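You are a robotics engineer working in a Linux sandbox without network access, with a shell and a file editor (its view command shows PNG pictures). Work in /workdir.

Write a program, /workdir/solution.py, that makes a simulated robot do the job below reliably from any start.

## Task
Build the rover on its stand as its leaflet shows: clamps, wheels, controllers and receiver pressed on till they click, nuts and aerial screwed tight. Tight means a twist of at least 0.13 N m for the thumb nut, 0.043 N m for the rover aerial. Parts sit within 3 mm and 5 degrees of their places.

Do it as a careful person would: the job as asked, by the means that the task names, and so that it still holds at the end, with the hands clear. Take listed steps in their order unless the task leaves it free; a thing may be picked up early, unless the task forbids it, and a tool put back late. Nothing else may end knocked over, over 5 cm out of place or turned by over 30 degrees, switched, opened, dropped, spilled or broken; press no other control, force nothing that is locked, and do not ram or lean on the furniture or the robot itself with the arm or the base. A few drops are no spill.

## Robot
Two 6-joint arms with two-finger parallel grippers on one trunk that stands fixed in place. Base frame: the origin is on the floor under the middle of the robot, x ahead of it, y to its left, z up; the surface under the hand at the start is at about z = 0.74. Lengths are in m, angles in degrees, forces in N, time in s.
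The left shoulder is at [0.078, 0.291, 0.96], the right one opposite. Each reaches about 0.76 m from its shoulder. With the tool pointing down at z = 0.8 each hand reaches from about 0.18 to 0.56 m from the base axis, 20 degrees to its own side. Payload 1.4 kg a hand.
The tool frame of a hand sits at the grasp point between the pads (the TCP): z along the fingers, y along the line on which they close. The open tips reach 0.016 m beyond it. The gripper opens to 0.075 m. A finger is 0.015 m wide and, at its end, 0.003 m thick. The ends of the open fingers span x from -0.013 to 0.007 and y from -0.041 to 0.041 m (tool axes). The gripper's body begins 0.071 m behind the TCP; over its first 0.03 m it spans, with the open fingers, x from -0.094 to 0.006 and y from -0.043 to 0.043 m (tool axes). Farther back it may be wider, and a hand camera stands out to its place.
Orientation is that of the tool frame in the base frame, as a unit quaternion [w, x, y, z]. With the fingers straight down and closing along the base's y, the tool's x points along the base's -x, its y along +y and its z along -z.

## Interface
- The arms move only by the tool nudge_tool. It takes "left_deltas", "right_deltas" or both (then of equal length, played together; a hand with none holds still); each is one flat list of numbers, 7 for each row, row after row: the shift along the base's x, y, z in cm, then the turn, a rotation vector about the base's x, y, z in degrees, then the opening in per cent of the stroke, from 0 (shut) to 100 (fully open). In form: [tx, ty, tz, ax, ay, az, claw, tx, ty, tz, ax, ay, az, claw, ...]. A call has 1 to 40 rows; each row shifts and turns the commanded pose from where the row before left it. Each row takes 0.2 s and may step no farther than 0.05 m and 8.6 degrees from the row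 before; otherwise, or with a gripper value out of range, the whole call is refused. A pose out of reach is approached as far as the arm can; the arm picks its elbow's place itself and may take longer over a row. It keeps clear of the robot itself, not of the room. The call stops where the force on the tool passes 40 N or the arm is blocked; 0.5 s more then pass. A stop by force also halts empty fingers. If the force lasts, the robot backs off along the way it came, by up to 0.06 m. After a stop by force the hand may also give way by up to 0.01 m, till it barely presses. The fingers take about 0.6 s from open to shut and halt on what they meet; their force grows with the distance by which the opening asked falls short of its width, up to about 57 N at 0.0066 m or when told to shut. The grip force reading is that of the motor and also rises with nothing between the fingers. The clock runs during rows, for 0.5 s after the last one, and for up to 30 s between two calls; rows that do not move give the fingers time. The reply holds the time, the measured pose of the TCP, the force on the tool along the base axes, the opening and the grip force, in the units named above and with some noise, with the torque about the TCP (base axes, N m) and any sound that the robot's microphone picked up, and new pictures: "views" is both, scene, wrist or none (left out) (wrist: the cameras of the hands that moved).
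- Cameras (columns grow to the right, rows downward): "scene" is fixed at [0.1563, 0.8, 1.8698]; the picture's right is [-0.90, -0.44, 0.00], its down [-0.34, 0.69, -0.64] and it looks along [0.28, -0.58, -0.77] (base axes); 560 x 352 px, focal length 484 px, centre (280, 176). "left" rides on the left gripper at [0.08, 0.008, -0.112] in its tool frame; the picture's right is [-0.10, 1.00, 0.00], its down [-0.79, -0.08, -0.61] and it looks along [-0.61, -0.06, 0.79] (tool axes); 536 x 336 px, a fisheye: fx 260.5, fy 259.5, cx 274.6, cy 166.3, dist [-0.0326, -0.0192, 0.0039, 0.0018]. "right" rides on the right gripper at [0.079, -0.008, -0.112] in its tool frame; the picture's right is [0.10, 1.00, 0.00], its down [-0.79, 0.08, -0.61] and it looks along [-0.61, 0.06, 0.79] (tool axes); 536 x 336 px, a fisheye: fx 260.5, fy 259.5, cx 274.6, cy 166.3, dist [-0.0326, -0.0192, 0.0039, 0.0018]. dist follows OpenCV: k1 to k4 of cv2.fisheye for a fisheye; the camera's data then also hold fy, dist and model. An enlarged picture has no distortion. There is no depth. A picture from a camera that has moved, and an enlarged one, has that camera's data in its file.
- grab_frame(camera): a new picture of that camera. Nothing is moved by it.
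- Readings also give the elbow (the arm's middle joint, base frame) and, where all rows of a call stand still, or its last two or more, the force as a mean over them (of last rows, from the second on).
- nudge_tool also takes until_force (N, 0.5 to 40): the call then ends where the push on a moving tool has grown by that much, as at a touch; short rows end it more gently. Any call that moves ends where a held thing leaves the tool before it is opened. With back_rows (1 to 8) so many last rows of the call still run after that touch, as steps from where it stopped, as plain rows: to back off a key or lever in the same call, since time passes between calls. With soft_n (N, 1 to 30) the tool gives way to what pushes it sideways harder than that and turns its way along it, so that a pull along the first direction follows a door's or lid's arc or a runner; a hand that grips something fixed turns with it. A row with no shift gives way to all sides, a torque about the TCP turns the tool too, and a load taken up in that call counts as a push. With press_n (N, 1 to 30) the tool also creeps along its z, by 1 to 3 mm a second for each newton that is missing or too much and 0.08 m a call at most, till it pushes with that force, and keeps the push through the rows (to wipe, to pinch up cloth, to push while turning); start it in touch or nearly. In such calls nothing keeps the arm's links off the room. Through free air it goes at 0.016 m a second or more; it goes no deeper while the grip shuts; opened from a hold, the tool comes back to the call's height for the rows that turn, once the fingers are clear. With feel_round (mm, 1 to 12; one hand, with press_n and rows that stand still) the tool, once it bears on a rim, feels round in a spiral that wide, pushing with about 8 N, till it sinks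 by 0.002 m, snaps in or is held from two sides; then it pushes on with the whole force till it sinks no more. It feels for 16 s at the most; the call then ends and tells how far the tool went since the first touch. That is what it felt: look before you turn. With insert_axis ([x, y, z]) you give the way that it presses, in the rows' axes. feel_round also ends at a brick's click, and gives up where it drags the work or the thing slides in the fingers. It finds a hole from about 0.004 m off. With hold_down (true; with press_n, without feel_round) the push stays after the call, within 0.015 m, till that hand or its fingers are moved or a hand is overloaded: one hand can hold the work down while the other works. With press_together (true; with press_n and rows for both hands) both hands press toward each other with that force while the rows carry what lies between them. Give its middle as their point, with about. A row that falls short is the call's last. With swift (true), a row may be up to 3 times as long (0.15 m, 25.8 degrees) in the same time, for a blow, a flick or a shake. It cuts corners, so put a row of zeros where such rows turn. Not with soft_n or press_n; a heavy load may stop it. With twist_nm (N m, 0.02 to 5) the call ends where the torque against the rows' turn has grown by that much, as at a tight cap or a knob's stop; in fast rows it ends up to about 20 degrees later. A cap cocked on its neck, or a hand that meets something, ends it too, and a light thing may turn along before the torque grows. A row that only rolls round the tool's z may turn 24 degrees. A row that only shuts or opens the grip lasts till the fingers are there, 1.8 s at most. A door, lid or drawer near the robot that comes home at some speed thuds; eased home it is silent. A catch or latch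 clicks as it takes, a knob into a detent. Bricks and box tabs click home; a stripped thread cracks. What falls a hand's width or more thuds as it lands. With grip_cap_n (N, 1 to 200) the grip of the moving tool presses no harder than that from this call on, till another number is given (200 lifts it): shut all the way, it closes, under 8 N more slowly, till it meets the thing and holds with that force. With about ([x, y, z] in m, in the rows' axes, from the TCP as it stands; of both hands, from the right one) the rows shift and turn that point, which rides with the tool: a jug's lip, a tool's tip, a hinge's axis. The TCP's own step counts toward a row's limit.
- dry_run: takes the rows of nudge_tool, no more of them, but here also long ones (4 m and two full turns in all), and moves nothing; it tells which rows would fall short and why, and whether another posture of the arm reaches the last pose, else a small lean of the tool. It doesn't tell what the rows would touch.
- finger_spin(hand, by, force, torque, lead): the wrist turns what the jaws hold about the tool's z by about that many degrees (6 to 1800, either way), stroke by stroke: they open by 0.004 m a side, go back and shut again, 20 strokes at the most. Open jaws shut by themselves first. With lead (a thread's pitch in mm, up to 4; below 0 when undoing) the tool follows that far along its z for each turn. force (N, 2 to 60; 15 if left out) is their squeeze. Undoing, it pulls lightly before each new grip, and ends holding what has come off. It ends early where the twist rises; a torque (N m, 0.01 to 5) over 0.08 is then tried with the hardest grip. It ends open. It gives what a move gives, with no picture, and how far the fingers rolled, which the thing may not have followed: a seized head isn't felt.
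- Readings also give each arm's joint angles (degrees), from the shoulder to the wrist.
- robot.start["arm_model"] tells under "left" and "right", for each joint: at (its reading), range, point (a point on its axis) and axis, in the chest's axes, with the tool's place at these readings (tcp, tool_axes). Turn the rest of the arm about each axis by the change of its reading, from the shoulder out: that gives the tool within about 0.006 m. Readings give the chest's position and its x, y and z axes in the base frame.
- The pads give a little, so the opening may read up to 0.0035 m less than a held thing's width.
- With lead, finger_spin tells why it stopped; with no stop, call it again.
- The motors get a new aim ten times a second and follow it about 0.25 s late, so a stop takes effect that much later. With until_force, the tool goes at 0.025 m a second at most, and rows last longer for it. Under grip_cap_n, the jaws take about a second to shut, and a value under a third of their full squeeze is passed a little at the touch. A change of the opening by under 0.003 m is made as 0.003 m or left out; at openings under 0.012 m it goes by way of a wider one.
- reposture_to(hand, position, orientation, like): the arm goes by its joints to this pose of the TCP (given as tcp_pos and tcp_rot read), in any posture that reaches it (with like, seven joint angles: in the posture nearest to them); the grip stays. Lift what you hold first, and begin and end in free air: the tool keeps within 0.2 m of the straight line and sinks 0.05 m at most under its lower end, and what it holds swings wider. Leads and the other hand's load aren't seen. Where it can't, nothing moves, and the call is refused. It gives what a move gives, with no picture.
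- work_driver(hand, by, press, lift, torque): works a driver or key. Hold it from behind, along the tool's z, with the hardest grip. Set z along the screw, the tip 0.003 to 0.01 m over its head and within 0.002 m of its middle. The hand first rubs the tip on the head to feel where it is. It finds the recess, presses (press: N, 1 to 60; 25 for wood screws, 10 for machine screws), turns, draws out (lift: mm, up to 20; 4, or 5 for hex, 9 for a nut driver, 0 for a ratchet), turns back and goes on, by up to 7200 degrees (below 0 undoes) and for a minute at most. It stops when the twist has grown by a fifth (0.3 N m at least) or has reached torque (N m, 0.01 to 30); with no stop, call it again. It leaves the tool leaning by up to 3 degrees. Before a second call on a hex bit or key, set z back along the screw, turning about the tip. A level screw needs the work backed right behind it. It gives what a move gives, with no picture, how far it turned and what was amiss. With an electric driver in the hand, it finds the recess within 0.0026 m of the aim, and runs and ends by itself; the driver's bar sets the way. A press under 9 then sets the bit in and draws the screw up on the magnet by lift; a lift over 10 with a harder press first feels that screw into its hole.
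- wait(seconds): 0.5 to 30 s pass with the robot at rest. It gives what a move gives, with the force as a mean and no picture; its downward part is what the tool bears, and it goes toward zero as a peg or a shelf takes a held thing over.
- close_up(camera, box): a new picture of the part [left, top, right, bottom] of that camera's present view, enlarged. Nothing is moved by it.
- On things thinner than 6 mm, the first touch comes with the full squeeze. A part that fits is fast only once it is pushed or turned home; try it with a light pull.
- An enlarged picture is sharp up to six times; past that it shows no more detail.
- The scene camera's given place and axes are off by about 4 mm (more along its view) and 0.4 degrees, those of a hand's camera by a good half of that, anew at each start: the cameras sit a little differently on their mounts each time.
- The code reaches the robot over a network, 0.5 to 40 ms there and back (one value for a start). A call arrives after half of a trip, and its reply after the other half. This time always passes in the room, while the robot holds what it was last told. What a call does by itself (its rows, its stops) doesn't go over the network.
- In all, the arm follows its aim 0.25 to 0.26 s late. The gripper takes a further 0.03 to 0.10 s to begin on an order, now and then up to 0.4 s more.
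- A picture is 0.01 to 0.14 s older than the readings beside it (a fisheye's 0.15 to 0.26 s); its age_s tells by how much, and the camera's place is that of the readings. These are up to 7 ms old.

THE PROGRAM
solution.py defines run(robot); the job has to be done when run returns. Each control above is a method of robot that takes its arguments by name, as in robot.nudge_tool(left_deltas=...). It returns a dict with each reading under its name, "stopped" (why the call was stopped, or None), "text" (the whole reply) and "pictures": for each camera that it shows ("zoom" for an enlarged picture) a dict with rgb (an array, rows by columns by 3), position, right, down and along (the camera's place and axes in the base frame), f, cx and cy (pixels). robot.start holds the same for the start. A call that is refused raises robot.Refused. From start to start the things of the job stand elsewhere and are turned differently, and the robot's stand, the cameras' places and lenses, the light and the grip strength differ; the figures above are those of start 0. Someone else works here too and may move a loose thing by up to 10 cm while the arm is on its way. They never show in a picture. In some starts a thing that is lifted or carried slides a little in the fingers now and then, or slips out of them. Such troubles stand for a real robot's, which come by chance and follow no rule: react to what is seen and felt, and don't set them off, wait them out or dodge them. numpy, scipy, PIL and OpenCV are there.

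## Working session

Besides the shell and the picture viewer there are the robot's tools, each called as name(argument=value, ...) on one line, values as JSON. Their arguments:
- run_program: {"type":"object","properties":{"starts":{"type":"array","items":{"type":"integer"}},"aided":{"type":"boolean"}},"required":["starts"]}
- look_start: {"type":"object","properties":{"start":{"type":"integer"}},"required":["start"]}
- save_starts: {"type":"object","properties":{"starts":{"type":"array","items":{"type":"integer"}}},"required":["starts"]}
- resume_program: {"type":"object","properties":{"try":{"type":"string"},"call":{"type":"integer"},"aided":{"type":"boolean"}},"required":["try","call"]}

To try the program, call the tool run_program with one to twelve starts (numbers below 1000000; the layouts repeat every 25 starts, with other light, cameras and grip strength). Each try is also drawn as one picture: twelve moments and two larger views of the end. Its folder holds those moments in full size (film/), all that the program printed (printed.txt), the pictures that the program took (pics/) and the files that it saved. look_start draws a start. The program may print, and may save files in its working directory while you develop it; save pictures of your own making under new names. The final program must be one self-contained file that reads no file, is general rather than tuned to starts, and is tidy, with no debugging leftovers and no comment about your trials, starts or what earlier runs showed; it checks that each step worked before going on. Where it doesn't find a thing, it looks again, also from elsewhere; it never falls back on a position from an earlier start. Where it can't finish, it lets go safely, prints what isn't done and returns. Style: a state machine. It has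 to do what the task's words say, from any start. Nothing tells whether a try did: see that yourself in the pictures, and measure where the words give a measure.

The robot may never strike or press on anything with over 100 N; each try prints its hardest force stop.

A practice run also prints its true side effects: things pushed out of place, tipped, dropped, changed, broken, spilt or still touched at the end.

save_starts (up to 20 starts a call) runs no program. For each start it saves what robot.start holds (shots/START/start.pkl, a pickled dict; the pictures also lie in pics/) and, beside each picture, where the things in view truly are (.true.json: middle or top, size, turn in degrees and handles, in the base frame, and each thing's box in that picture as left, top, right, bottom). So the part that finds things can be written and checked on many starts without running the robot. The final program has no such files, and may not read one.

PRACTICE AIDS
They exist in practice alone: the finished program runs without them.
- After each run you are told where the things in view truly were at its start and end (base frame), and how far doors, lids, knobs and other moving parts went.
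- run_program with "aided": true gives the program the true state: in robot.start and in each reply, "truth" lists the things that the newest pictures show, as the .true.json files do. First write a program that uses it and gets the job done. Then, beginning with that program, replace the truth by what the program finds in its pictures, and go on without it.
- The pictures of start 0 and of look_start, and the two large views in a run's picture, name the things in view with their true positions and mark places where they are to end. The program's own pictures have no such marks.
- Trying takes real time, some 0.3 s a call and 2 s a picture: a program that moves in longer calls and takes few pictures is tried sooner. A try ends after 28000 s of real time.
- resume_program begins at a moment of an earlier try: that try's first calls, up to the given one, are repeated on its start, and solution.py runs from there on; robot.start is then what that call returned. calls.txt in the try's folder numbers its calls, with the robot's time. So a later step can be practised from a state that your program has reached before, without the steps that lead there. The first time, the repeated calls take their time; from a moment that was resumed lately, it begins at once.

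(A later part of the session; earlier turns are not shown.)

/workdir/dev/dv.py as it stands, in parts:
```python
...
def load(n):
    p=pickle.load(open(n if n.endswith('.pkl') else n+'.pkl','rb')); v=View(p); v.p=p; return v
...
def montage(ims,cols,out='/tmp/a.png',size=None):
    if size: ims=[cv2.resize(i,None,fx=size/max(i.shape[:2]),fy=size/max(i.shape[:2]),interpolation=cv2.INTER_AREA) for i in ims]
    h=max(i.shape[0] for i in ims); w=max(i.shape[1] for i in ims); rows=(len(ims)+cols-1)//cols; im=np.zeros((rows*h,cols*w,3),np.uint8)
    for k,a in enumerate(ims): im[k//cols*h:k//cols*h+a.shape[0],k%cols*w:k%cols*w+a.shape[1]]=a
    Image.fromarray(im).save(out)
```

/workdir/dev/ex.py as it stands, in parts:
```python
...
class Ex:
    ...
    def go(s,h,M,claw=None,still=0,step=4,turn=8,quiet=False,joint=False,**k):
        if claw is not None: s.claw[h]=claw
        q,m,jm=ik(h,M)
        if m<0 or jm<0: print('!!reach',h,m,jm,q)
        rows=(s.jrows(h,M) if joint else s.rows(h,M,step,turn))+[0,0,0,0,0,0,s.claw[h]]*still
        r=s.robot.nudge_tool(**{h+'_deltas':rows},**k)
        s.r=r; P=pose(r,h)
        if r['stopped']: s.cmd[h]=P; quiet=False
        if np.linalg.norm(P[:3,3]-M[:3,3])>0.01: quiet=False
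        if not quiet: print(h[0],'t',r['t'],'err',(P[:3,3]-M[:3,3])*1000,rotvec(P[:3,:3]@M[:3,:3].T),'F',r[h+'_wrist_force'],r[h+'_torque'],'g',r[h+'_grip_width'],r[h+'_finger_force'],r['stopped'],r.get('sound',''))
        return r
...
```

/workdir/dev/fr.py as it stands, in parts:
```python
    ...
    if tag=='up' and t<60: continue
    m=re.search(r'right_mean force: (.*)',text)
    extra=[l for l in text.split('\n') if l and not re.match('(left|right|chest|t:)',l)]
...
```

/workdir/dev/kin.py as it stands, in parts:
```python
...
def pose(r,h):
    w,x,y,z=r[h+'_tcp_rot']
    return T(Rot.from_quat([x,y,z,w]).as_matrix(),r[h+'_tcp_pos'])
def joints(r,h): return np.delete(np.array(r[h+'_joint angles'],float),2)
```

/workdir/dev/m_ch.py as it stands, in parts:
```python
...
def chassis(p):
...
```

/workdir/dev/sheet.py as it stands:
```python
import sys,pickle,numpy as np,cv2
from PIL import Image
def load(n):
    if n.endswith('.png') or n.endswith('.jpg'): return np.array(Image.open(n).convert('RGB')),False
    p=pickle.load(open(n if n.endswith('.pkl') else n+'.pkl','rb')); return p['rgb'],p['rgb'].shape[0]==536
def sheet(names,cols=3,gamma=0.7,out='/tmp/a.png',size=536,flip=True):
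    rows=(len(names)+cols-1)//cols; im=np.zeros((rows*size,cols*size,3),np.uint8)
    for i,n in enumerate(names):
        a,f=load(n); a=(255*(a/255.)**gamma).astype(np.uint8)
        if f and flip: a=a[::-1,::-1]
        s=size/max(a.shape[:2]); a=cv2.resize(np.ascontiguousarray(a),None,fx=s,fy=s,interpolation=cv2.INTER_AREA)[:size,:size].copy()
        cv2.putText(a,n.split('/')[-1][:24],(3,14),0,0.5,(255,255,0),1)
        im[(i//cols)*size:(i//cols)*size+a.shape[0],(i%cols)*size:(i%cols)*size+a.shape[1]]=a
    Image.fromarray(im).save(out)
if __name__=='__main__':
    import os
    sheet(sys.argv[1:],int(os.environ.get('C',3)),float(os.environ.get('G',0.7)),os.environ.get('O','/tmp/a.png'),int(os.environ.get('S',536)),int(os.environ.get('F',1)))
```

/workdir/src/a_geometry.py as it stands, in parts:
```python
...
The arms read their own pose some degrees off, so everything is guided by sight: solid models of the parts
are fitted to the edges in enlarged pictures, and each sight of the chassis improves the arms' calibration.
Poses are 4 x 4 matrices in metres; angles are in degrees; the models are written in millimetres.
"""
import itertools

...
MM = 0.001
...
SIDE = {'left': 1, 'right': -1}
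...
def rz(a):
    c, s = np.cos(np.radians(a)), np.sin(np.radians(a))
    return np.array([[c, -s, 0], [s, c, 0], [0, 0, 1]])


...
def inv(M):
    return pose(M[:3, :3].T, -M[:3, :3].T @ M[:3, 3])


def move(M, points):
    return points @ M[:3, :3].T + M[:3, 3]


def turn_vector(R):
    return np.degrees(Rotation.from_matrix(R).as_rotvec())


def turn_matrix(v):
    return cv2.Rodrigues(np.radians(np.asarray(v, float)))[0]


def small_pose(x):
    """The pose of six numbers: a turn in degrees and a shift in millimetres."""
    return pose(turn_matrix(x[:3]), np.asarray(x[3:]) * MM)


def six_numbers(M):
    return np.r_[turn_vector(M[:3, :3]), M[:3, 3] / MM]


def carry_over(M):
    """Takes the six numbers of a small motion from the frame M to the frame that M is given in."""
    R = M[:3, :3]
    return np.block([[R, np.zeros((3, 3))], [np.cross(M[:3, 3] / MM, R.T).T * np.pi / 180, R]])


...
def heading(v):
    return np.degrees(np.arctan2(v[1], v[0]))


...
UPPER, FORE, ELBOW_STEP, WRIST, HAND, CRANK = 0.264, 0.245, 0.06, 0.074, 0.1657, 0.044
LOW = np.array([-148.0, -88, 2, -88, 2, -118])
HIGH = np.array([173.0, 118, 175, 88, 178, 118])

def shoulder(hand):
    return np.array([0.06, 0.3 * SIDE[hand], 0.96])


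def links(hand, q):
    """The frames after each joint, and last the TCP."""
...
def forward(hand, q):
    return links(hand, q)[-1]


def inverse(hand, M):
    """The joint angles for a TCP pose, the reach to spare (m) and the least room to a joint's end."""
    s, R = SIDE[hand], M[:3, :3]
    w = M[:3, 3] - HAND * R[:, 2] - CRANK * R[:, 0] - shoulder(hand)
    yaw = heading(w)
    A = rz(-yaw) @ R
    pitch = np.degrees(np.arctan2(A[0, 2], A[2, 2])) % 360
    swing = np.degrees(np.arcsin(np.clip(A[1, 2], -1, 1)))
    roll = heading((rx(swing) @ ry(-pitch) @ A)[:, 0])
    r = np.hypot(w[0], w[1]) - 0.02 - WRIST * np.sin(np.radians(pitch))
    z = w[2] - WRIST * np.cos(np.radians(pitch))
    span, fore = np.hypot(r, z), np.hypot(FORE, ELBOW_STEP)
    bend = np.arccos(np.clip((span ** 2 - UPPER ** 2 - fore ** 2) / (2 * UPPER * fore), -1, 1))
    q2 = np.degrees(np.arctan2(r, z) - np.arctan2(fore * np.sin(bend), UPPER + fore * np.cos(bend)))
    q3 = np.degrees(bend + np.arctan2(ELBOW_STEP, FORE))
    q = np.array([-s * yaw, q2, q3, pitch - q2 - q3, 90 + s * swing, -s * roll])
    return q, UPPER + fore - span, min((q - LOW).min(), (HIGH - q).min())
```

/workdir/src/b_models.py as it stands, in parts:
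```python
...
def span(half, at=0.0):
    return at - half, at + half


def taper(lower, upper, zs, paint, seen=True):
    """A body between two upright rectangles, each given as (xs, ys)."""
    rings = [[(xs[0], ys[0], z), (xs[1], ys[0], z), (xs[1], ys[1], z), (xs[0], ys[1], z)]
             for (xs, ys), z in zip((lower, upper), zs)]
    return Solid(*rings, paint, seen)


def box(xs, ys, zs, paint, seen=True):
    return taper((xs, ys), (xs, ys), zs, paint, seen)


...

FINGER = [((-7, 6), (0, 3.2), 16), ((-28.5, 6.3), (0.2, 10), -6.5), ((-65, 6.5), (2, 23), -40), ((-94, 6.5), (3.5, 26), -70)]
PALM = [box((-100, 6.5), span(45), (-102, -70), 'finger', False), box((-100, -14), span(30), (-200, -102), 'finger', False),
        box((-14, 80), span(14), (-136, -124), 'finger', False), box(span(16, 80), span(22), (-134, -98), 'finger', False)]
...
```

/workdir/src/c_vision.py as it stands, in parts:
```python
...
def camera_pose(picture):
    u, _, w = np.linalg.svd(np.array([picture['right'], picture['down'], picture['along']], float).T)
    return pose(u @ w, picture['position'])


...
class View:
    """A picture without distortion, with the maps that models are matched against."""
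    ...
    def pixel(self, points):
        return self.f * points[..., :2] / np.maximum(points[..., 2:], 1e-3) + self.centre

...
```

View /tmp/a.png

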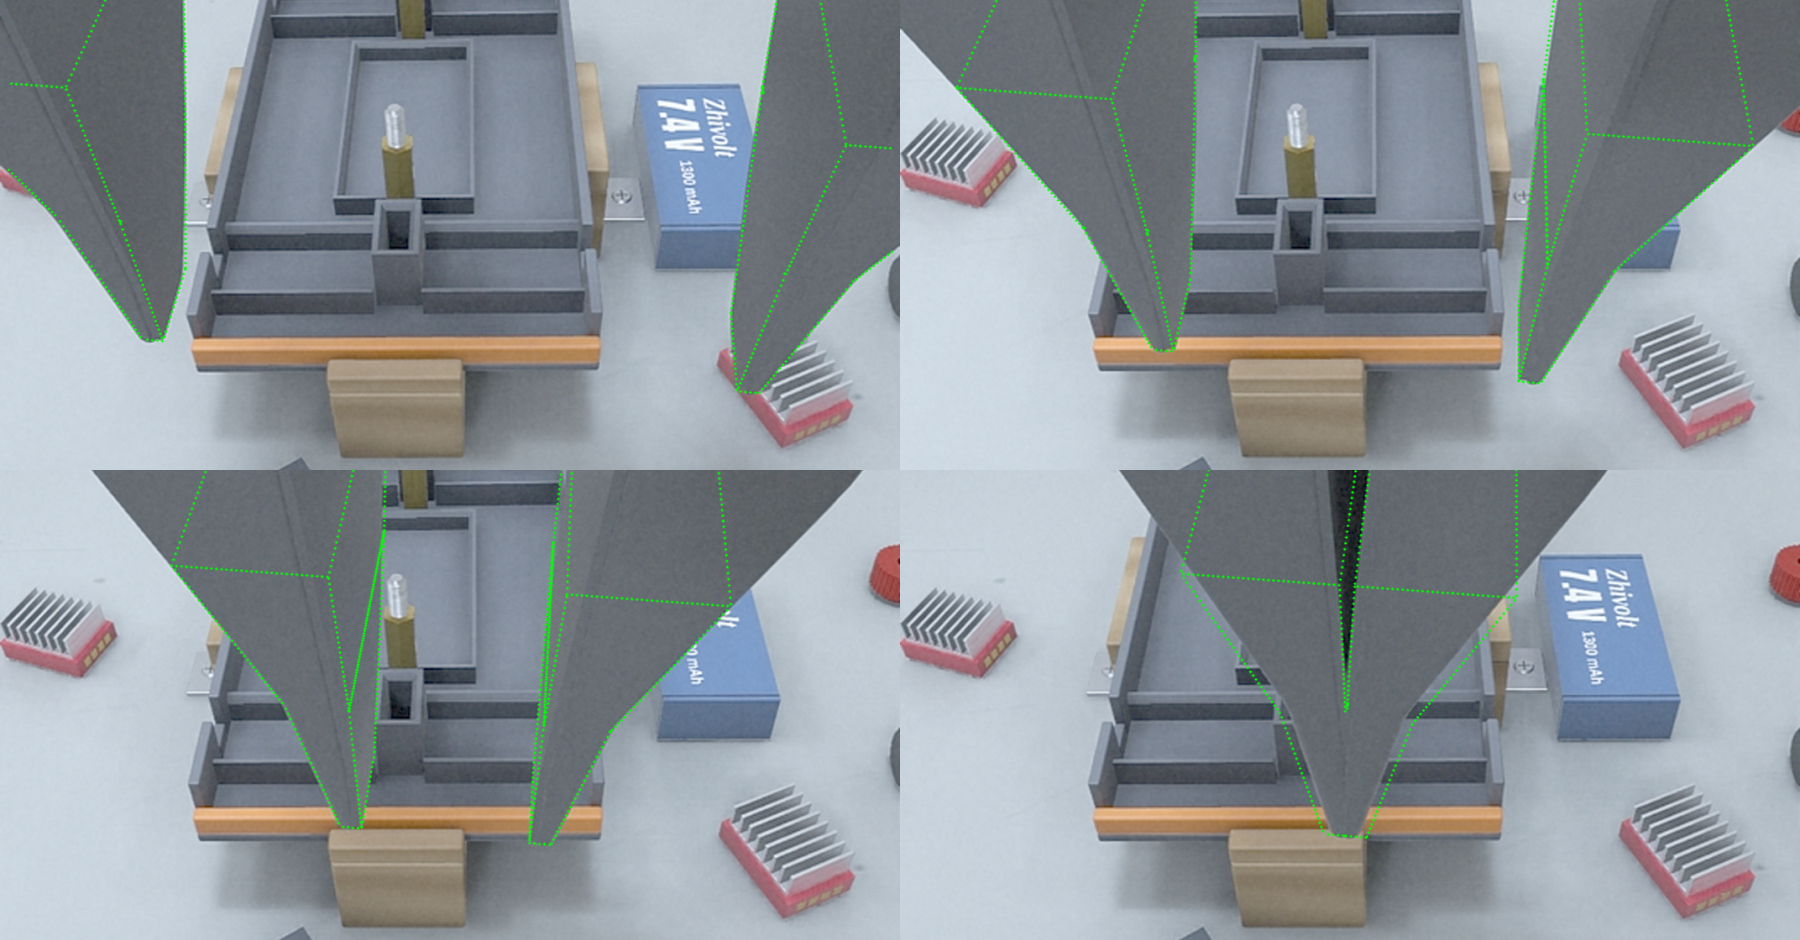

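```bash
cd /workdir; python3 - <<'E'
import re
s=open('src/a_geometry.py').read()
i=s.index('def inverse(hand, M):')
s=s[:i]+'''def inverse(hand, M):
    """The joint angles for a TCP pose, or for a stack of them. Out of reach, the elbow comes out straight."""
    s, x, z = SIDE[hand], M[..., :3, 0].T, M[..., :3, 2].T
    w = (M[..., :3, 3] - shoulder(hand)).T - HAND * z - CRANK * x
    yaw = np.arctan2(w[1], w[0])
    (x_out, x_side), (z_out, z_side) = ((np.cos(yaw) * v[0] + np.sin(yaw) * v[1],
                                         np.cos(yaw) * v[1] - np.sin(yaw) * v[0]) for v in (x, z))
    pitch, swing = np.arctan2(z_out, z[2]) % (2 * np.pi), np.arcsin(np.clip(z_side, -1, 1))
    roll = np.arctan2(np.cos(swing) * x_side - np.sin(swing) * (np.sin(pitch) * x_out + np.cos(pitch) * x[2]),
                      np.cos(pitch) * x_out - np.sin(pitch) * x[2])
    out, up = np.hypot(w[0], w[1]) - 0.02 - WRIST * np.sin(pitch), w[2] - WRIST * np.cos(pitch)
    fore = np.hypot(FORE, ELBOW_STEP)
    bend = np.arccos(np.clip((out ** 2 + up ** 2 - UPPER ** 2 - fore ** 2) / (2 * UPPER * fore), -1, 1))
    lift = np.arctan2(out, up) - np.arctan2(fore * np.sin(bend), UPPER + fore * np.cos(bend))
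    elbow = bend + np.arctan2(ELBOW_STEP, FORE)
    return np.degrees([-s * yaw, lift, elbow, pitch - lift - elbow, np.pi / 2 + s * swing, -s * roll]).T


def joint_motions(hand, q, frame):
    """For each joint (a column), the six numbers of the motion that one degree gives, in the axes of frame."""
    s, back = -SIDE[hand], inv(frame)
    return np.array([sign * carry_over(back @ link)[:, axis]
                     for link, axis, sign in zip(links(hand, q), (2, 1, 1, 1, 0, 2), (s, 1, 1, 1, s, s))]).T
'''
s=s.replace('''LOW = np.array([-148.0, -88, 2, -88, 2, -118])
HIGH = np.array([173.0, 118, 175, 88, 178, 118])''','''LOW = np.array([-75.0, -88, 22, -88, 2, -118])
HIGH = np.array([75.0, 118, 150, 88, 178, 118])''')
open('src/a_geometry.py','w').write(s)
s=open('src/b_models.py').read()
i=s.index('\nFINGER =')
s=s[:i]+'''
FINGER = [((-5.6, 6), (0, 2.8), 16), ((-22, 6), (0, 6.4), -5.5), ((-40.5, 6), (0.85, 15.8), -30),
          ((-94, 6), (3, 27), -70)]
PALM = [box((-100, 6.5), span(45), (-102, -70), 'finger', False),
        box((-100, -14), span(30), (-200, -102), 'finger', False),
        box((-14, 80), span(14), (-136, -124), 'finger', False),
        box(span(14, 84), span(22), (-132, -104), 'finger', False)]


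def fingers(width, paint='finger'):
    """The two fingers in the tool's frame, at an opening given in metres."""
    sides = [[((xs, [s * (y + width / MM / 2) for y in ys]), z) for xs, ys, z in FINGER] for s in (-1, 1)]
    return [taper(a[0], b[0], (a[1], b[1]), paint, b[1] > -40) for rings in sides for a, b in zip(rings, rings[1:])]
'''
open('src/b_models.py','w').write(s)
E
cat > src/d_arms.py <<'E'
from c_vision import *  #dev


# ---------------------------------------------------------------- the arms and their calibration

STROKE = 0.075
PLAY = 0.11
FRICTION_LAG = np.array([0.1, 0.1, 0.1, 0.3, 0.3, 2.0])
STIFFNESS = np.array([2.8, 2.8, 2.8, 0.7, 0.7, 0.7])


class Trouble(Exception):
    """A step did not come off as planned."""


def steps_between(A, B, length, angle):
    """Poses on the straight way from A to B, at most that many metres and degrees apart."""
    way, turn = B[:3, 3] - A[:3, 3], turn_vector(B[:3, :3] @ A[:3, :3].T)
    n = int(max(np.linalg.norm(way) / length, np.linalg.norm(turn) / angle)) + 1
    return [pose(turn_matrix(turn * k / n) @ A[:3, :3], A[:3, 3] + way * k / n) for k in range(1, n + 1)]


def gap(A, B):
    """The turn (degrees) and the shift (millimetres) from A to B, along the base's axes."""
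    return np.r_[turn_vector(B[:3, :3] @ A[:3, :3].T), (B[:3, 3] - A[:3, 3]) / MM]


def beyond(M, x):
    """The pose whose gap from M is x."""
    return pose(turn_matrix(x[:3]) @ M[:3, :3], M[:3, 3] + x[3:] * MM)


class Arm:
    """One arm. 'read' and 'aim' are poses as the robot counts them; all others are true poses."""

    def __init__(self, hand, robot):
        self.hand, self.robot = hand, robot
        self.errors, self.play, self.yaw = np.zeros(12), 0.0, None
        self.claw, self.load, self.sounds = 100.0, None, []
        self.lens = {k: robot.start['pictures'][hand][k] for k in ('f', 'cx', 'cy')}
        self.update(robot.start)
        self.aim, self.other = self.read, None
        self.mount = inv(self.read) @ camera_pose(robot.start['pictures'][hand])

    def update(self, reply):
        w, x, y, z = reply[self.hand + '_tcp_rot']
        self.read = pose(Rotation.from_quat([x, y, z, w]).as_matrix(), reply[self.hand + '_tcp_pos'])
        self.q = np.delete(np.array(reply[self.hand + '_joint angles'], float), 2)
        self.width = reply[self.hand + '_grip_width']
        self.force = np.array(reply.get(self.hand + '_mean force', reply[self.hand + '_wrist_force']), float)
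        self.torque = np.array(reply[self.hand + '_torque'], float)
        yaw = inverse(self.hand, self.read)[0]
        self.play = float(np.clip(self.play - (yaw - (self.yaw or yaw)), -PLAY, PLAY))
        self.yaw = yaw

    def offsets(self, play=None):
        return self.errors[:6] + np.r_[self.play if play is None else play, np.zeros(5)]

    def correction(self, q, play=None):
        """What turns a pose as it is read at the joint angles q into the true one."""
        return forward(self.hand, q + self.offsets(play)) @ inv(forward(self.hand, q))

    @property
    def pose(self):
        return self.correction(self.q) @ self.read

    def as_read(self, M):
        return forward(self.hand, inverse(self.hand, M) - self.offsets())

    def room(self, M):
        """How many degrees the joints keep from their ends at a pose, or at a stack of poses; below 0 is out of reach."""
        q = inverse(self.hand, M)
        read = q - self.offsets()
        return np.minimum(np.minimum(read - LOW, HIGH - read).min(-1), q[..., 2] - LOW[2])

    def send(self, aims, still=0, **options):
        """Plays aims as rows, then stands still; returns why the call was stopped, if it was."""
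        rows = []
        for M in aims:
            for step in steps_between(self.aim, M, 0.048, 8.4):
                x = gap(self.aim, step)
                rows.append([*(x[3:] / 10), *x[:3], self.claw])
                self.aim = step
        rows += [[0, 0, 0, 0, 0, 0, self.claw]] * still
        for i in range(0, len(rows), 40):
            deltas = {self.hand + '_deltas': [float(v) for row in rows[i:i + 40] for v in row]}
            self.reply = self.robot.nudge_tool(**deltas, **options)
            self.update(self.reply)
            self.sounds.append(str(self.reply.get('sound') or ''))
            if self.reply['stopped']:
                self.other.update(self.reply)
                self.aim, self.other.aim = self.read, self.other.read
                return self.reply['stopped']
        return None

    def follow(self, poses, still=0, **options):
        stopped = self.send([self.as_read(M) for M in poses], still, **options)
        if stopped:
            raise Trouble(f'the {self.hand} arm {stopped}')

    def line(self, M, step=0.02, still=1):
        self.follow(steps_between(self.pose, M, step, 300 * step), still)

    def settle(self, M, slack=(0.6, 0.6, 0.6, 0.5, 0.5, 0.8), tries=6):
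        """Works the tool against the joints' friction until it rests within slack of M; returns what is left."""
        for _ in range(tries):
            miss = gap(self.pose, M)
            if (np.abs(miss) < slack).all():
                break
            lead, sign = gap(self.read, self.aim), np.sign(miss)
            lead = np.where(np.abs(miss) > 0.6 * np.asarray(slack), sign * np.maximum(sign * lead, FRICTION_LAG),
                            lead - miss)
            if self.send([beyond(self.as_read(M), lead)], 1):
                break
        return gap(self.pose, M)

    def pushing(self, M, force, point=None, twist=0.0):
        """The aim that makes the soft joints, held at M, press with force (N) at point and twist about the vertical."""
        q = inverse(self.hand, M)
        motions = joint_motions(self.hand, q, pose(None, M[:3, 3] if point is None else point))
        torques = motions[3:].T @ np.asarray(force, float) * MM * 180 / np.pi + motions[2] * twist
        return forward(self.hand, q - self.offsets() + torques / STIFFNESS)

    def open_to(self, width, still=2, **options):
        self.claw = float(np.clip(100 * width / STROKE, 0, 100))
        return self.send([], still, **options)

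    def look(self, centre, radius):
        """An enlarged picture of the ball of that radius round a point."""
        p = move(inv(self.pose @ self.mount @ small_pose(self.errors[6:])), np.asarray(centre, float))
        angle, half = np.arctan2(np.hypot(p[0], p[1]), p[2]), self.lens['f'] * np.arctan(radius / np.linalg.norm(p))
        uv = self.lens['f'] * angle * (1 - 0.04 * angle ** 2) * p[:2] / (np.hypot(p[0], p[1]) + 1e-9)
        half = np.clip(half, 42, 166)
        uv = np.clip(uv + (self.lens['cx'], self.lens['cy']), half, np.array([536, 336]) - half)
        reply = self.robot.close_up(camera=self.hand, box=[int(v) for v in (*(uv - half), *(uv + half))])
        view = View(reply['pictures']['zoom'])
        view.arm, view.q, view.play, view.read, view.width = self, self.q, self.play, view.pose, self.width
        view.tool = inv(view.read @ small_pose(self.errors[6:])) @ self.read
        view.pose = self.camera(view)
        return view

    def camera(self, view):
        return self.correction(view.q, view.play) @ view.read @ small_pose(self.errors[6:])


class Calibration:
    """The chassis' place, and the joint offsets and camera mounts of both arms, from all sights of the chassis."""

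    def __init__(self, arms, chassis, sigmas):
        self.arms, self.start, self.pose, self.sights = arms, chassis, chassis, []
        self.x, self.mean = np.zeros(28), np.zeros(28)
        self.prior = np.diag(np.r_[sigmas, [1.5, 1.5, 2, 2.5, 2.5, 4, 0.25, 0.25, 0.25, 2, 2, 3] * 2] ** -2.0)
        self.covariance = np.linalg.inv(self.prior)

    def part(self, arm):
        first = 4 + 12 * self.arms.index(arm)
        return slice(first, first + 12)

    def set_mount(self, arm, numbers, covariance):
        where = slice(self.part(arm).start + 6, self.part(arm).stop)
        self.x[where] = self.mean[where] = numbers
        self.prior[where, where] = np.linalg.inv(covariance)
        self.solve()

    def slopes(self, view, frame):
        """How a thing at frame seems to move in the view for each number, and the noise that no number explains."""
        arm, camera = view.arm, view.arm.camera(view)
        J = np.zeros((6, 28))
        J[:, self.part(arm)] = -np.c_[joint_motions(arm.hand, view.q + arm.offsets(view.play), frame),
                                      carry_over(inv(frame) @ camera)]
        loose = 0.1 * J[:, self.part(arm).start]
        return J, np.outer(loose, loose) + doubt([0.06, 0.06, 0.06, 0.3, 0.3, 0.3], inv(frame) @ camera @ view.tool)

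    def doubt(self, view, frame, on_chassis):
        """The covariance of the place of a thing at frame, as the view shows it."""
        J, noise = self.slopes(view, frame)
        if on_chassis:
            J[:, :4] = carry_over(inv(frame) @ self.pose)[:, 2:]
        return J @ self.covariance @ J.T + noise

    def add(self, view, fit):
        sight = SimpleNamespace(arm=view.arm, q=view.q, play=view.play, read=view.read, tool=view.tool, pose=fit.pose,
                                covariance=np.linalg.inv(fit.information + 1e-3 * np.eye(6)))
        self.sights = self.sights[:16] + self.sights[16:][-30:] + [sight]
        for _ in range(3 if len(self.sights) < 16 else 1):
            self.solve()

    def solve(self):
        information, pull = self.prior.copy(), self.prior @ (self.mean - self.x)
        for sight in self.sights:
            J, noise = self.slopes(sight, self.pose)
            J[2:, :4] = np.eye(4)
            miss = six_numbers(inv(self.pose) @ sight.arm.camera(sight) @ sight.pose)
            noise = noise + sight.covariance
            odd = miss @ np.linalg.solve(noise + J @ self.covariance @ J.T, miss)
            weight = np.linalg.inv(noise) / max(1.0, odd / 15)
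            information += J.T @ weight @ J
            pull += J.T @ weight @ miss
        self.covariance = np.linalg.inv(information)
        self.x += self.covariance @ pull
        self.pose = self.start @ small_pose(np.r_[0, 0, self.x[:4]])
        for arm in self.arms:
            arm.errors = self.x[self.part(arm)].copy()
E
sed -i 's/^import itertools$/import itertools\nfrom types import SimpleNamespace/' src/a_geometry.py
cat > /tmp/t.py <<'E'
import sys; sys.path.insert(0,'/workdir/dev')
from dv import *
from d_arms import *
q=np.array([[20,40,70,30,100,20.],[-10,30,90,-20,60,-100]])
for h in SIDE:
    M=np.array([forward(h,x) for x in q]); print(inverse(h,M),inverse(h,M[1]))
    F=pose(rz(20),(.5,.1,.8)); J=joint_motions(h,q[0],F)
    for j in range(6):
        d=np.eye(6)[j]*.01; print(np.abs(six_numbers(inv(F)@forward(h,q[0]+d)@inv(M[0])@F)*100-J[:,j]).max().round(3),end=' ')
d=pickle.load(open('/workdir/shots/3/start.pkl','rb')); print(d.keys()); print({k:(v if k!='rgb' else 0) for k,v in d['pictures']['left'].items()})
E
python3 /tmp/t.py; cd runs/007_start1; C=2 S=800 G=0.8 python3 ../../dev/sheet.py tile0 tile1 tile2 tile3
```

```text
[[  20.   40.   70.   30.  100.   20.]
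 [ -10.   30.   90.  -20.   60. -100.]] [ -10.   30.   90.  -20.   60. -100.]
0.001 0.001 0.001 0.001 0.0 0.0 [[  20.   40.   70.   30.  100.   20.]
 [ -10.   30.   90.  -20.   60. -100.]] [ -10.   30.   90.  -20.   60. -100.]
0.001 0.001 0.001 0.001 0.0 0.0 dict_keys(['stopped', 'text', 't', 'left_tcp_pos', 'left_tcp_rot', 'left_wrist_force', 'left_torque', 'left_grip_width', 'left_finger_force', 'left_joint angles', 'left_elbow', 'right_tcp_pos', 'right_tcp_rot', 'right_wrist_force', 'right_torque', 'right_grip_width', 'right_finger_force', 'right_joint angles', 'right_elbow', 'chest position', 'chest axes', 'pictures', 'arm_model'])
{'position': array([0.21, 0.17, 1.1 ]), 'right': array([0.1 , 0.99, 0.  ]), 'down': array([ 0.79, -0.08,  0.61]), 'along': array([ 0.61, -0.06, -0.79]), 'f': 260.5, 'cx': 274.6, 'cy': 166.3, 'fy': 259.5, 'dist': array([-0.03, -0.02,  0.  ,  0.  ]), 'model': 'fisheye', 'age_s': 0.165, 'rgb': 0}
```

View /tmp/a.png

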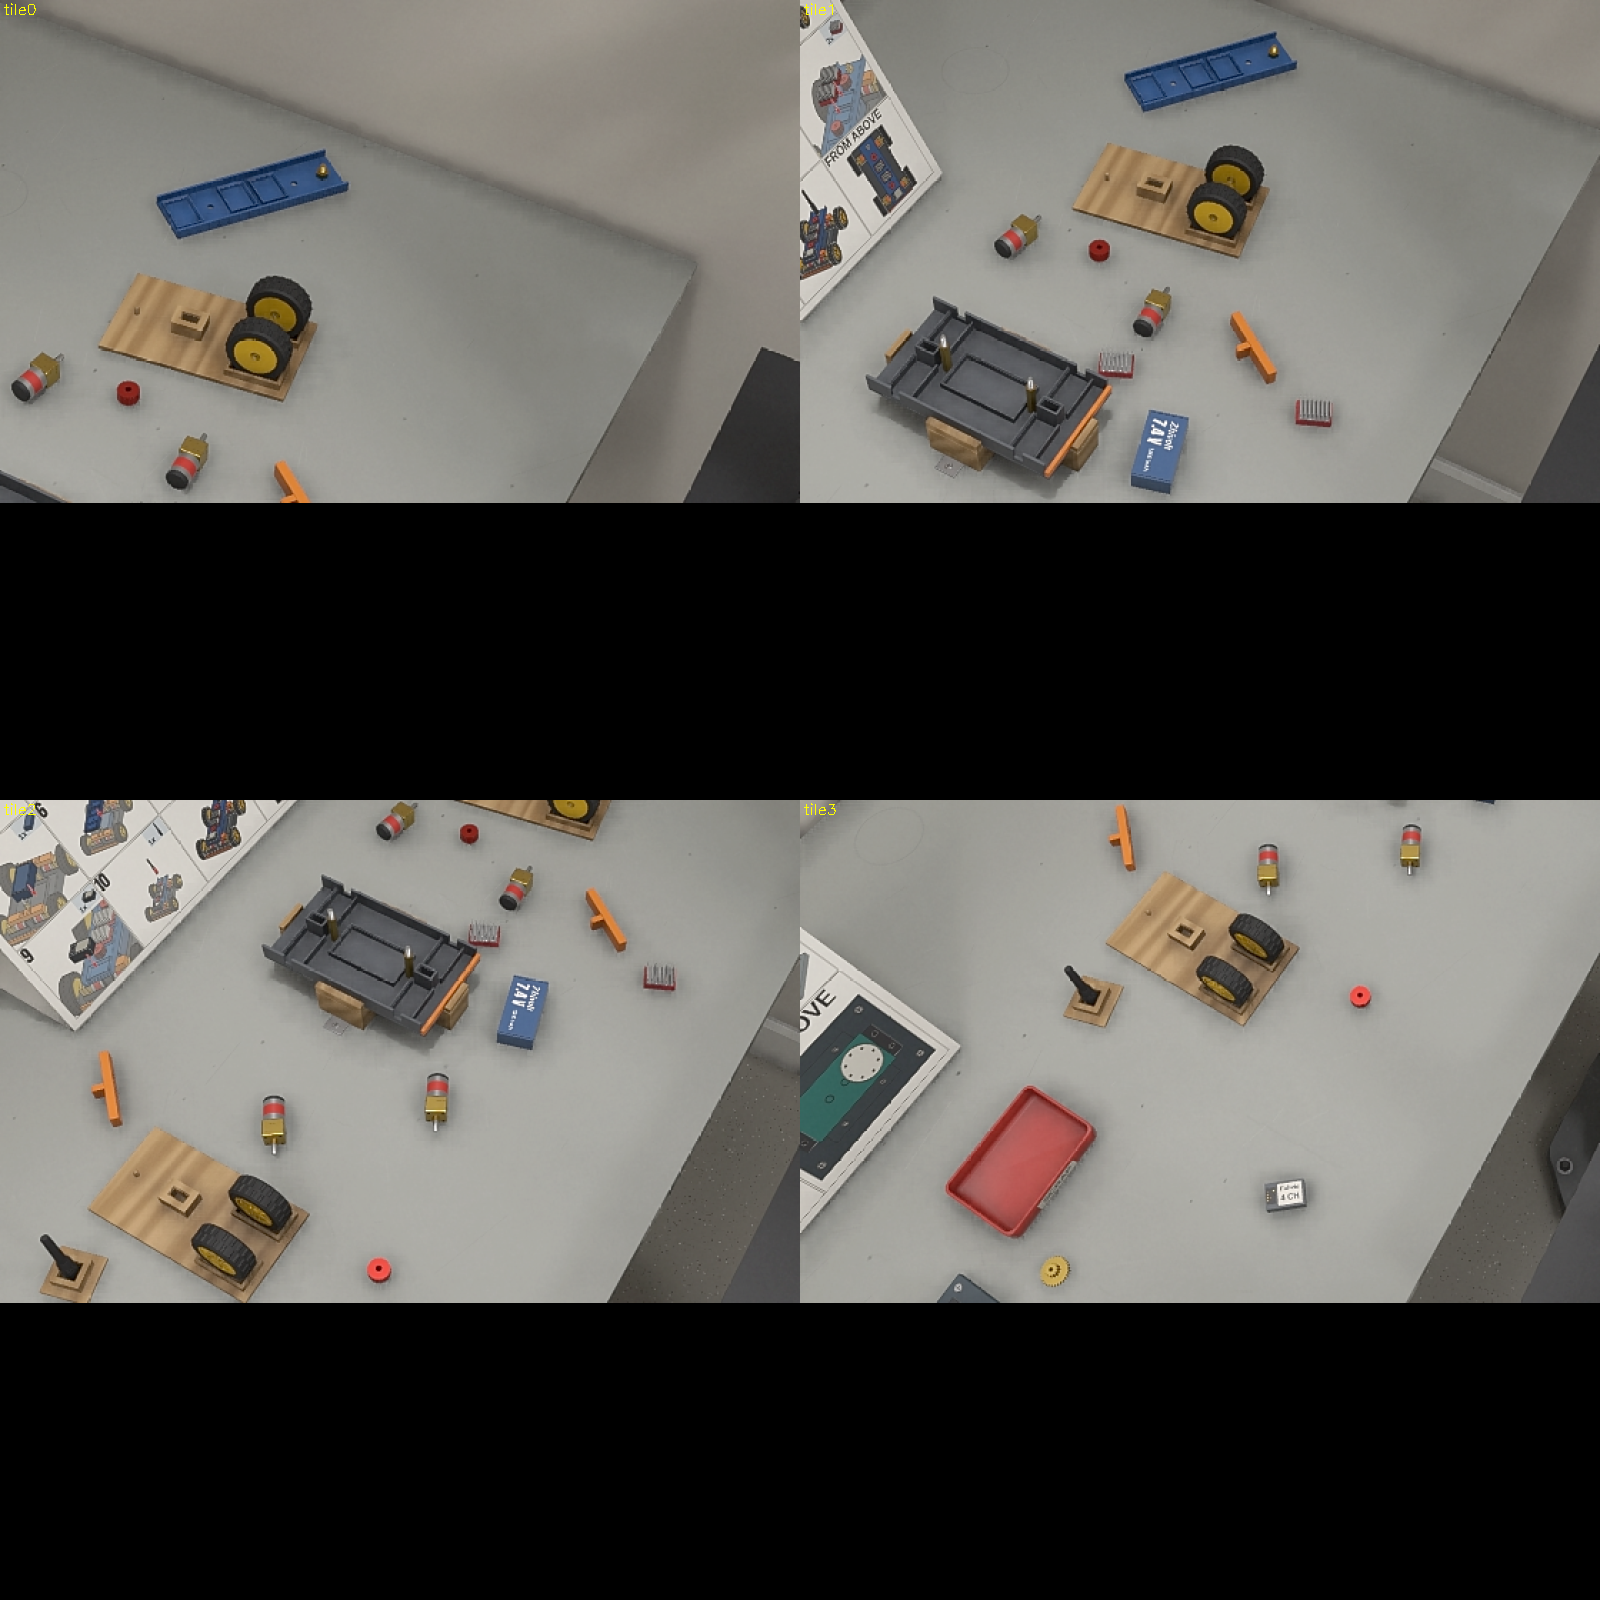

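```bash
cd /workdir; cat > /tmp/g.py <<'E'
import sys; sys.path.insert(0,'/workdir/dev')
from dv import *
ims=[]
for st in (1,6):
    T=json.load(open(f'/workdir/shots/{st}/pics/000_scene.true.json'))['things']; W=np.array([t['centre'] for t in T if 'wheel' in t['name']]); W=W[np.argsort(W[:,1])]
    for pair in (W[:2],W[2:]):
        d=pair[1]-pair[0]; F=pose(rz(heading(d)-90),np.r_[pair.mean(0)[:2],0.745])
        vs=[load(f'/workdir/runs/007_start{st}/tile{i}') for i in range(4)]
        v=min(vs,key=lambda v:np.abs(v.pixel(move(inv(v.pose)@F,np.array([.04,0,0])))-v.size/2).max())
        g=np.stack(np.meshgrid(np.arange(-50,150,.25),-np.arange(-75,75,.25),[0]),-1)[:,:,0]*MM
        im=cv2.remap(v.rgb,v.pixel(move(inv(v.pose)@F,g)).astype(np.float32),None,cv2.INTER_CUBIC)
        for x in range(-50,150,10): cv2.line(im,((x+50)*4,0),((x+50)*4,600 if x==0 else 10),(0,0,255)); cv2.putText(im,str(x),((x+50)*4,22),0,.4,(0,0,255))
        for y in range(-70,75,10): cv2.line(im,(0,(75-y)*4),(800 if y==0 else 10,(75-y)*4),(0,0,255)); cv2.putText(im,str(y),(12,(75-y)*4+4),0,.4,(0,0,255))
        ims.append(im)
montage(ims,2)
for st in range(12):
    d=pickle.load(open(f'/workdir/shots/{st}/start.pkl','rb')); p=d['pictures']['scene']; print(st,p['position'],p['along'],p['f'],d['chest position'],d['left_tcp_pos'],d['right_tcp_pos'])
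E
python3 /tmp/g.py
```

```text
0 [0.16 0.8  1.87] [ 0.28 -0.58 -0.77] 483.6 [-0.0, 0.0, 0.9599] [0.2979, 0.1486, 0.9856] [0.2821, -0.4321, 0.9824]
1 [0.17 0.51 1.69] [ 0.26 -0.44 -0.86] 371.0 [-0.0, 0.0, 0.9601] [0.3452, 0.2552, 0.985] [0.2871, -0.4255, 1.0048]
2 [ 0.27 -0.24  1.92] [ 0.23  0.13 -0.96] 483.6 [-0.0001, 0.0001, 0.9601] [0.2947, 0.153, 0.9846] [0.2652, -0.4626, 0.9838]
3 [0.03 0.93 1.71] [ 0.32 -0.69 -0.65] 483.6 [-0.0001, 0.0001, 0.9598] [0.2919, 0.1619, 0.9855] [0.2806, -0.4344, 0.9824]
4 [0.13 1.14 1.67] [ 0.29 -0.74 -0.6 ] 483.6 [0.0001, 0.0, 0.96] [0.2998, 0.2551, 1.009] [0.2888, -0.416, 0.9824]
5 [0.09 0.67 1.83] [ 0.3  -0.59 -0.75] 483.6 [-0.0001, 0.0, 0.96] [0.2611, 0.0821, 0.9857] [0.237, -0.489, 1.0262]
6 [ 0.23 -0.23  1.92] [ 0.19  0.15 -0.97] 453.5 [0.0001, 0.0, 0.9599] [0.3177, 0.1026, 0.9856] [0.2627, -0.4645, 0.9846]
7 [ 0.06 -0.22  1.91] [ 0.3   0.12 -0.95] 472.8 [0.0001, 0.0, 0.9601] [0.3043, 0.3893, 0.9817] [0.1955, -0.5174, 0.987]
8 [0.26 0.56 1.7 ] [ 0.2  -0.57 -0.79] 440.6 [-0.0, 0.0, 0.9599] [0.2694, 0.4503, 0.983] [0.2531, -0.4745, 1.029]
9 [0.01 0.49 1.97] [ 0.34 -0.41 -0.84] 483.6 [0.0002, 0.0002, 0.9601] [0.3079, 0.1272, 0.9857] [0.2669, -0.4588, 0.9845]
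10 [ 0.24 -0.29  1.86] [ 0.25  0.24 -0.94] 368.4 [0.0, 0.0, 0.9598] [0.2934, 0.1627, 1.0063] [0.2745, -0.4424, 0.9809]
11 [0.14 0.61 1.99] [ 0.24 -0.49 -0.84] 483.6 [-0.0, -0.0, 0.9599] [0.3177, 0.1035, 0.9854] [0.2586, -0.4685, 0.9828]
```

View /tmp/a.png

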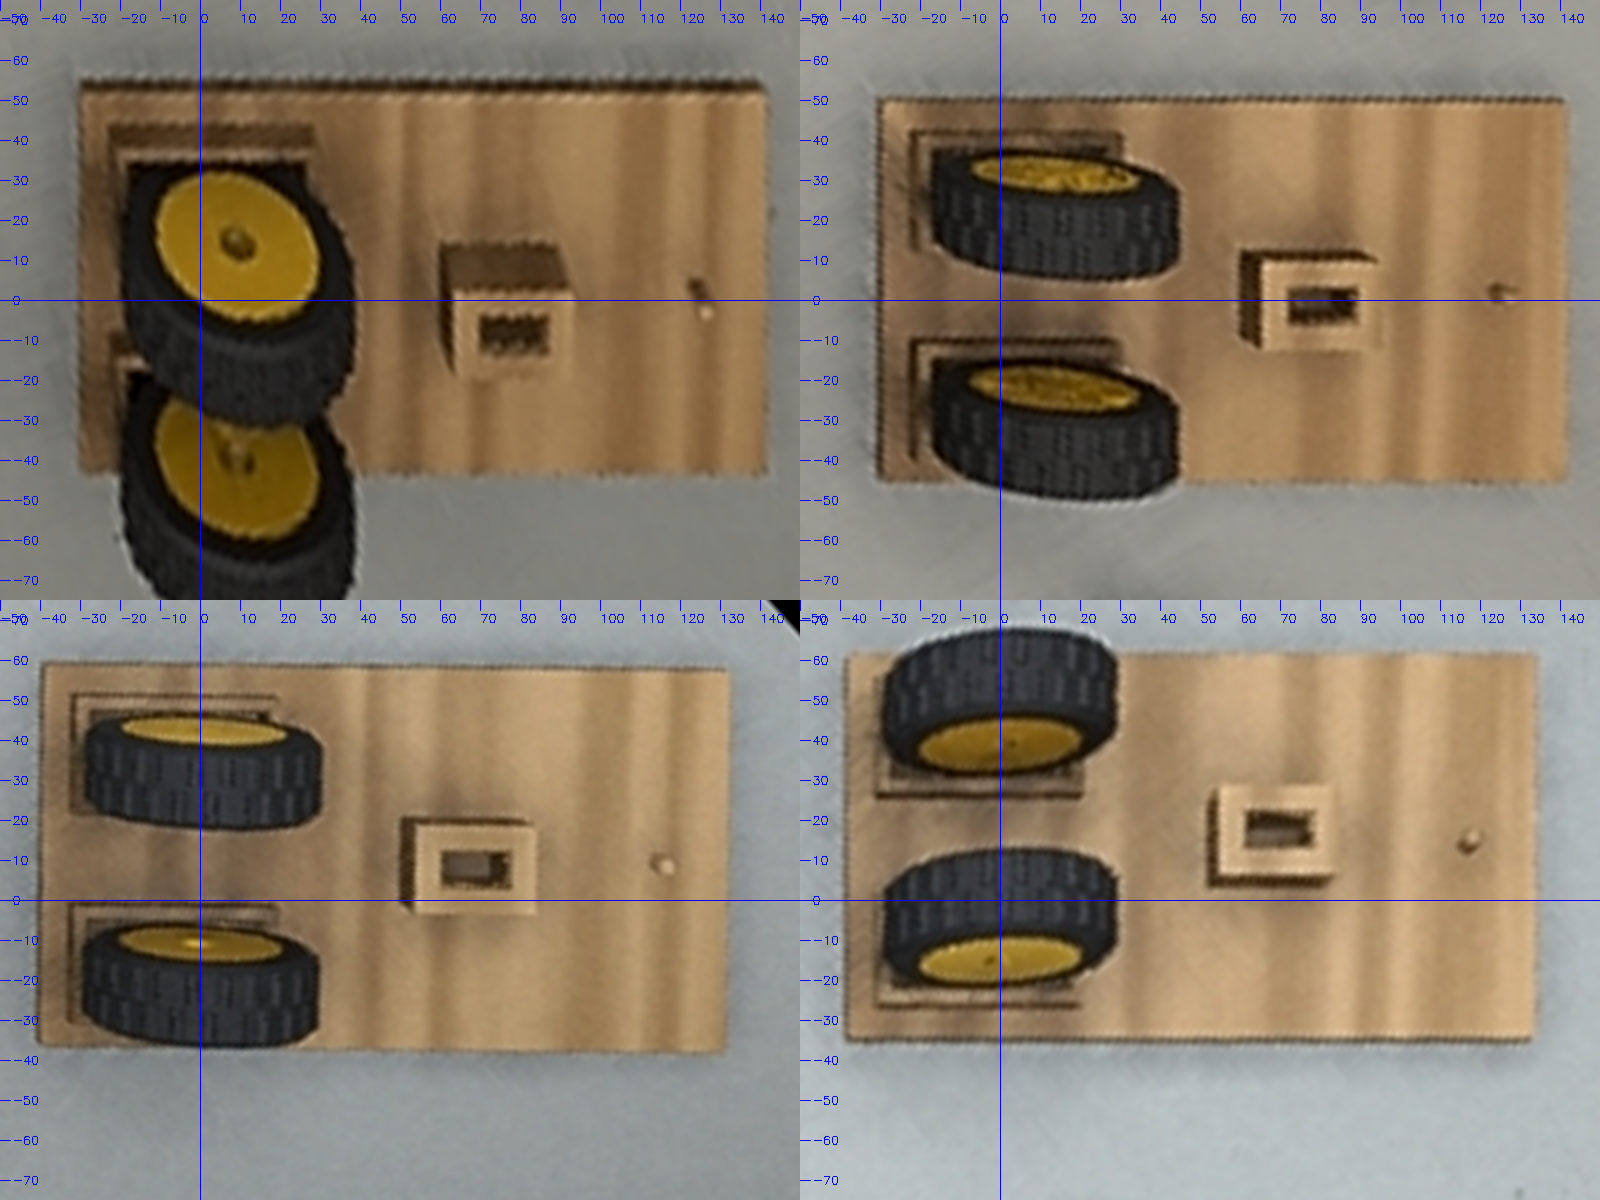

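```bash
cd /workdir/runs/005_start7; C=4 S=480 G=0.9 python3 ../../dev/sheet.py leaf0 leaf1 leaf2 leaf3 leaf4 leaf5 leaf6 leaf7 batt2 ../006_start7/ctrl1 ../006_start7/ctrl2 ../006_start7/rx1
```

```text
(no output)
```

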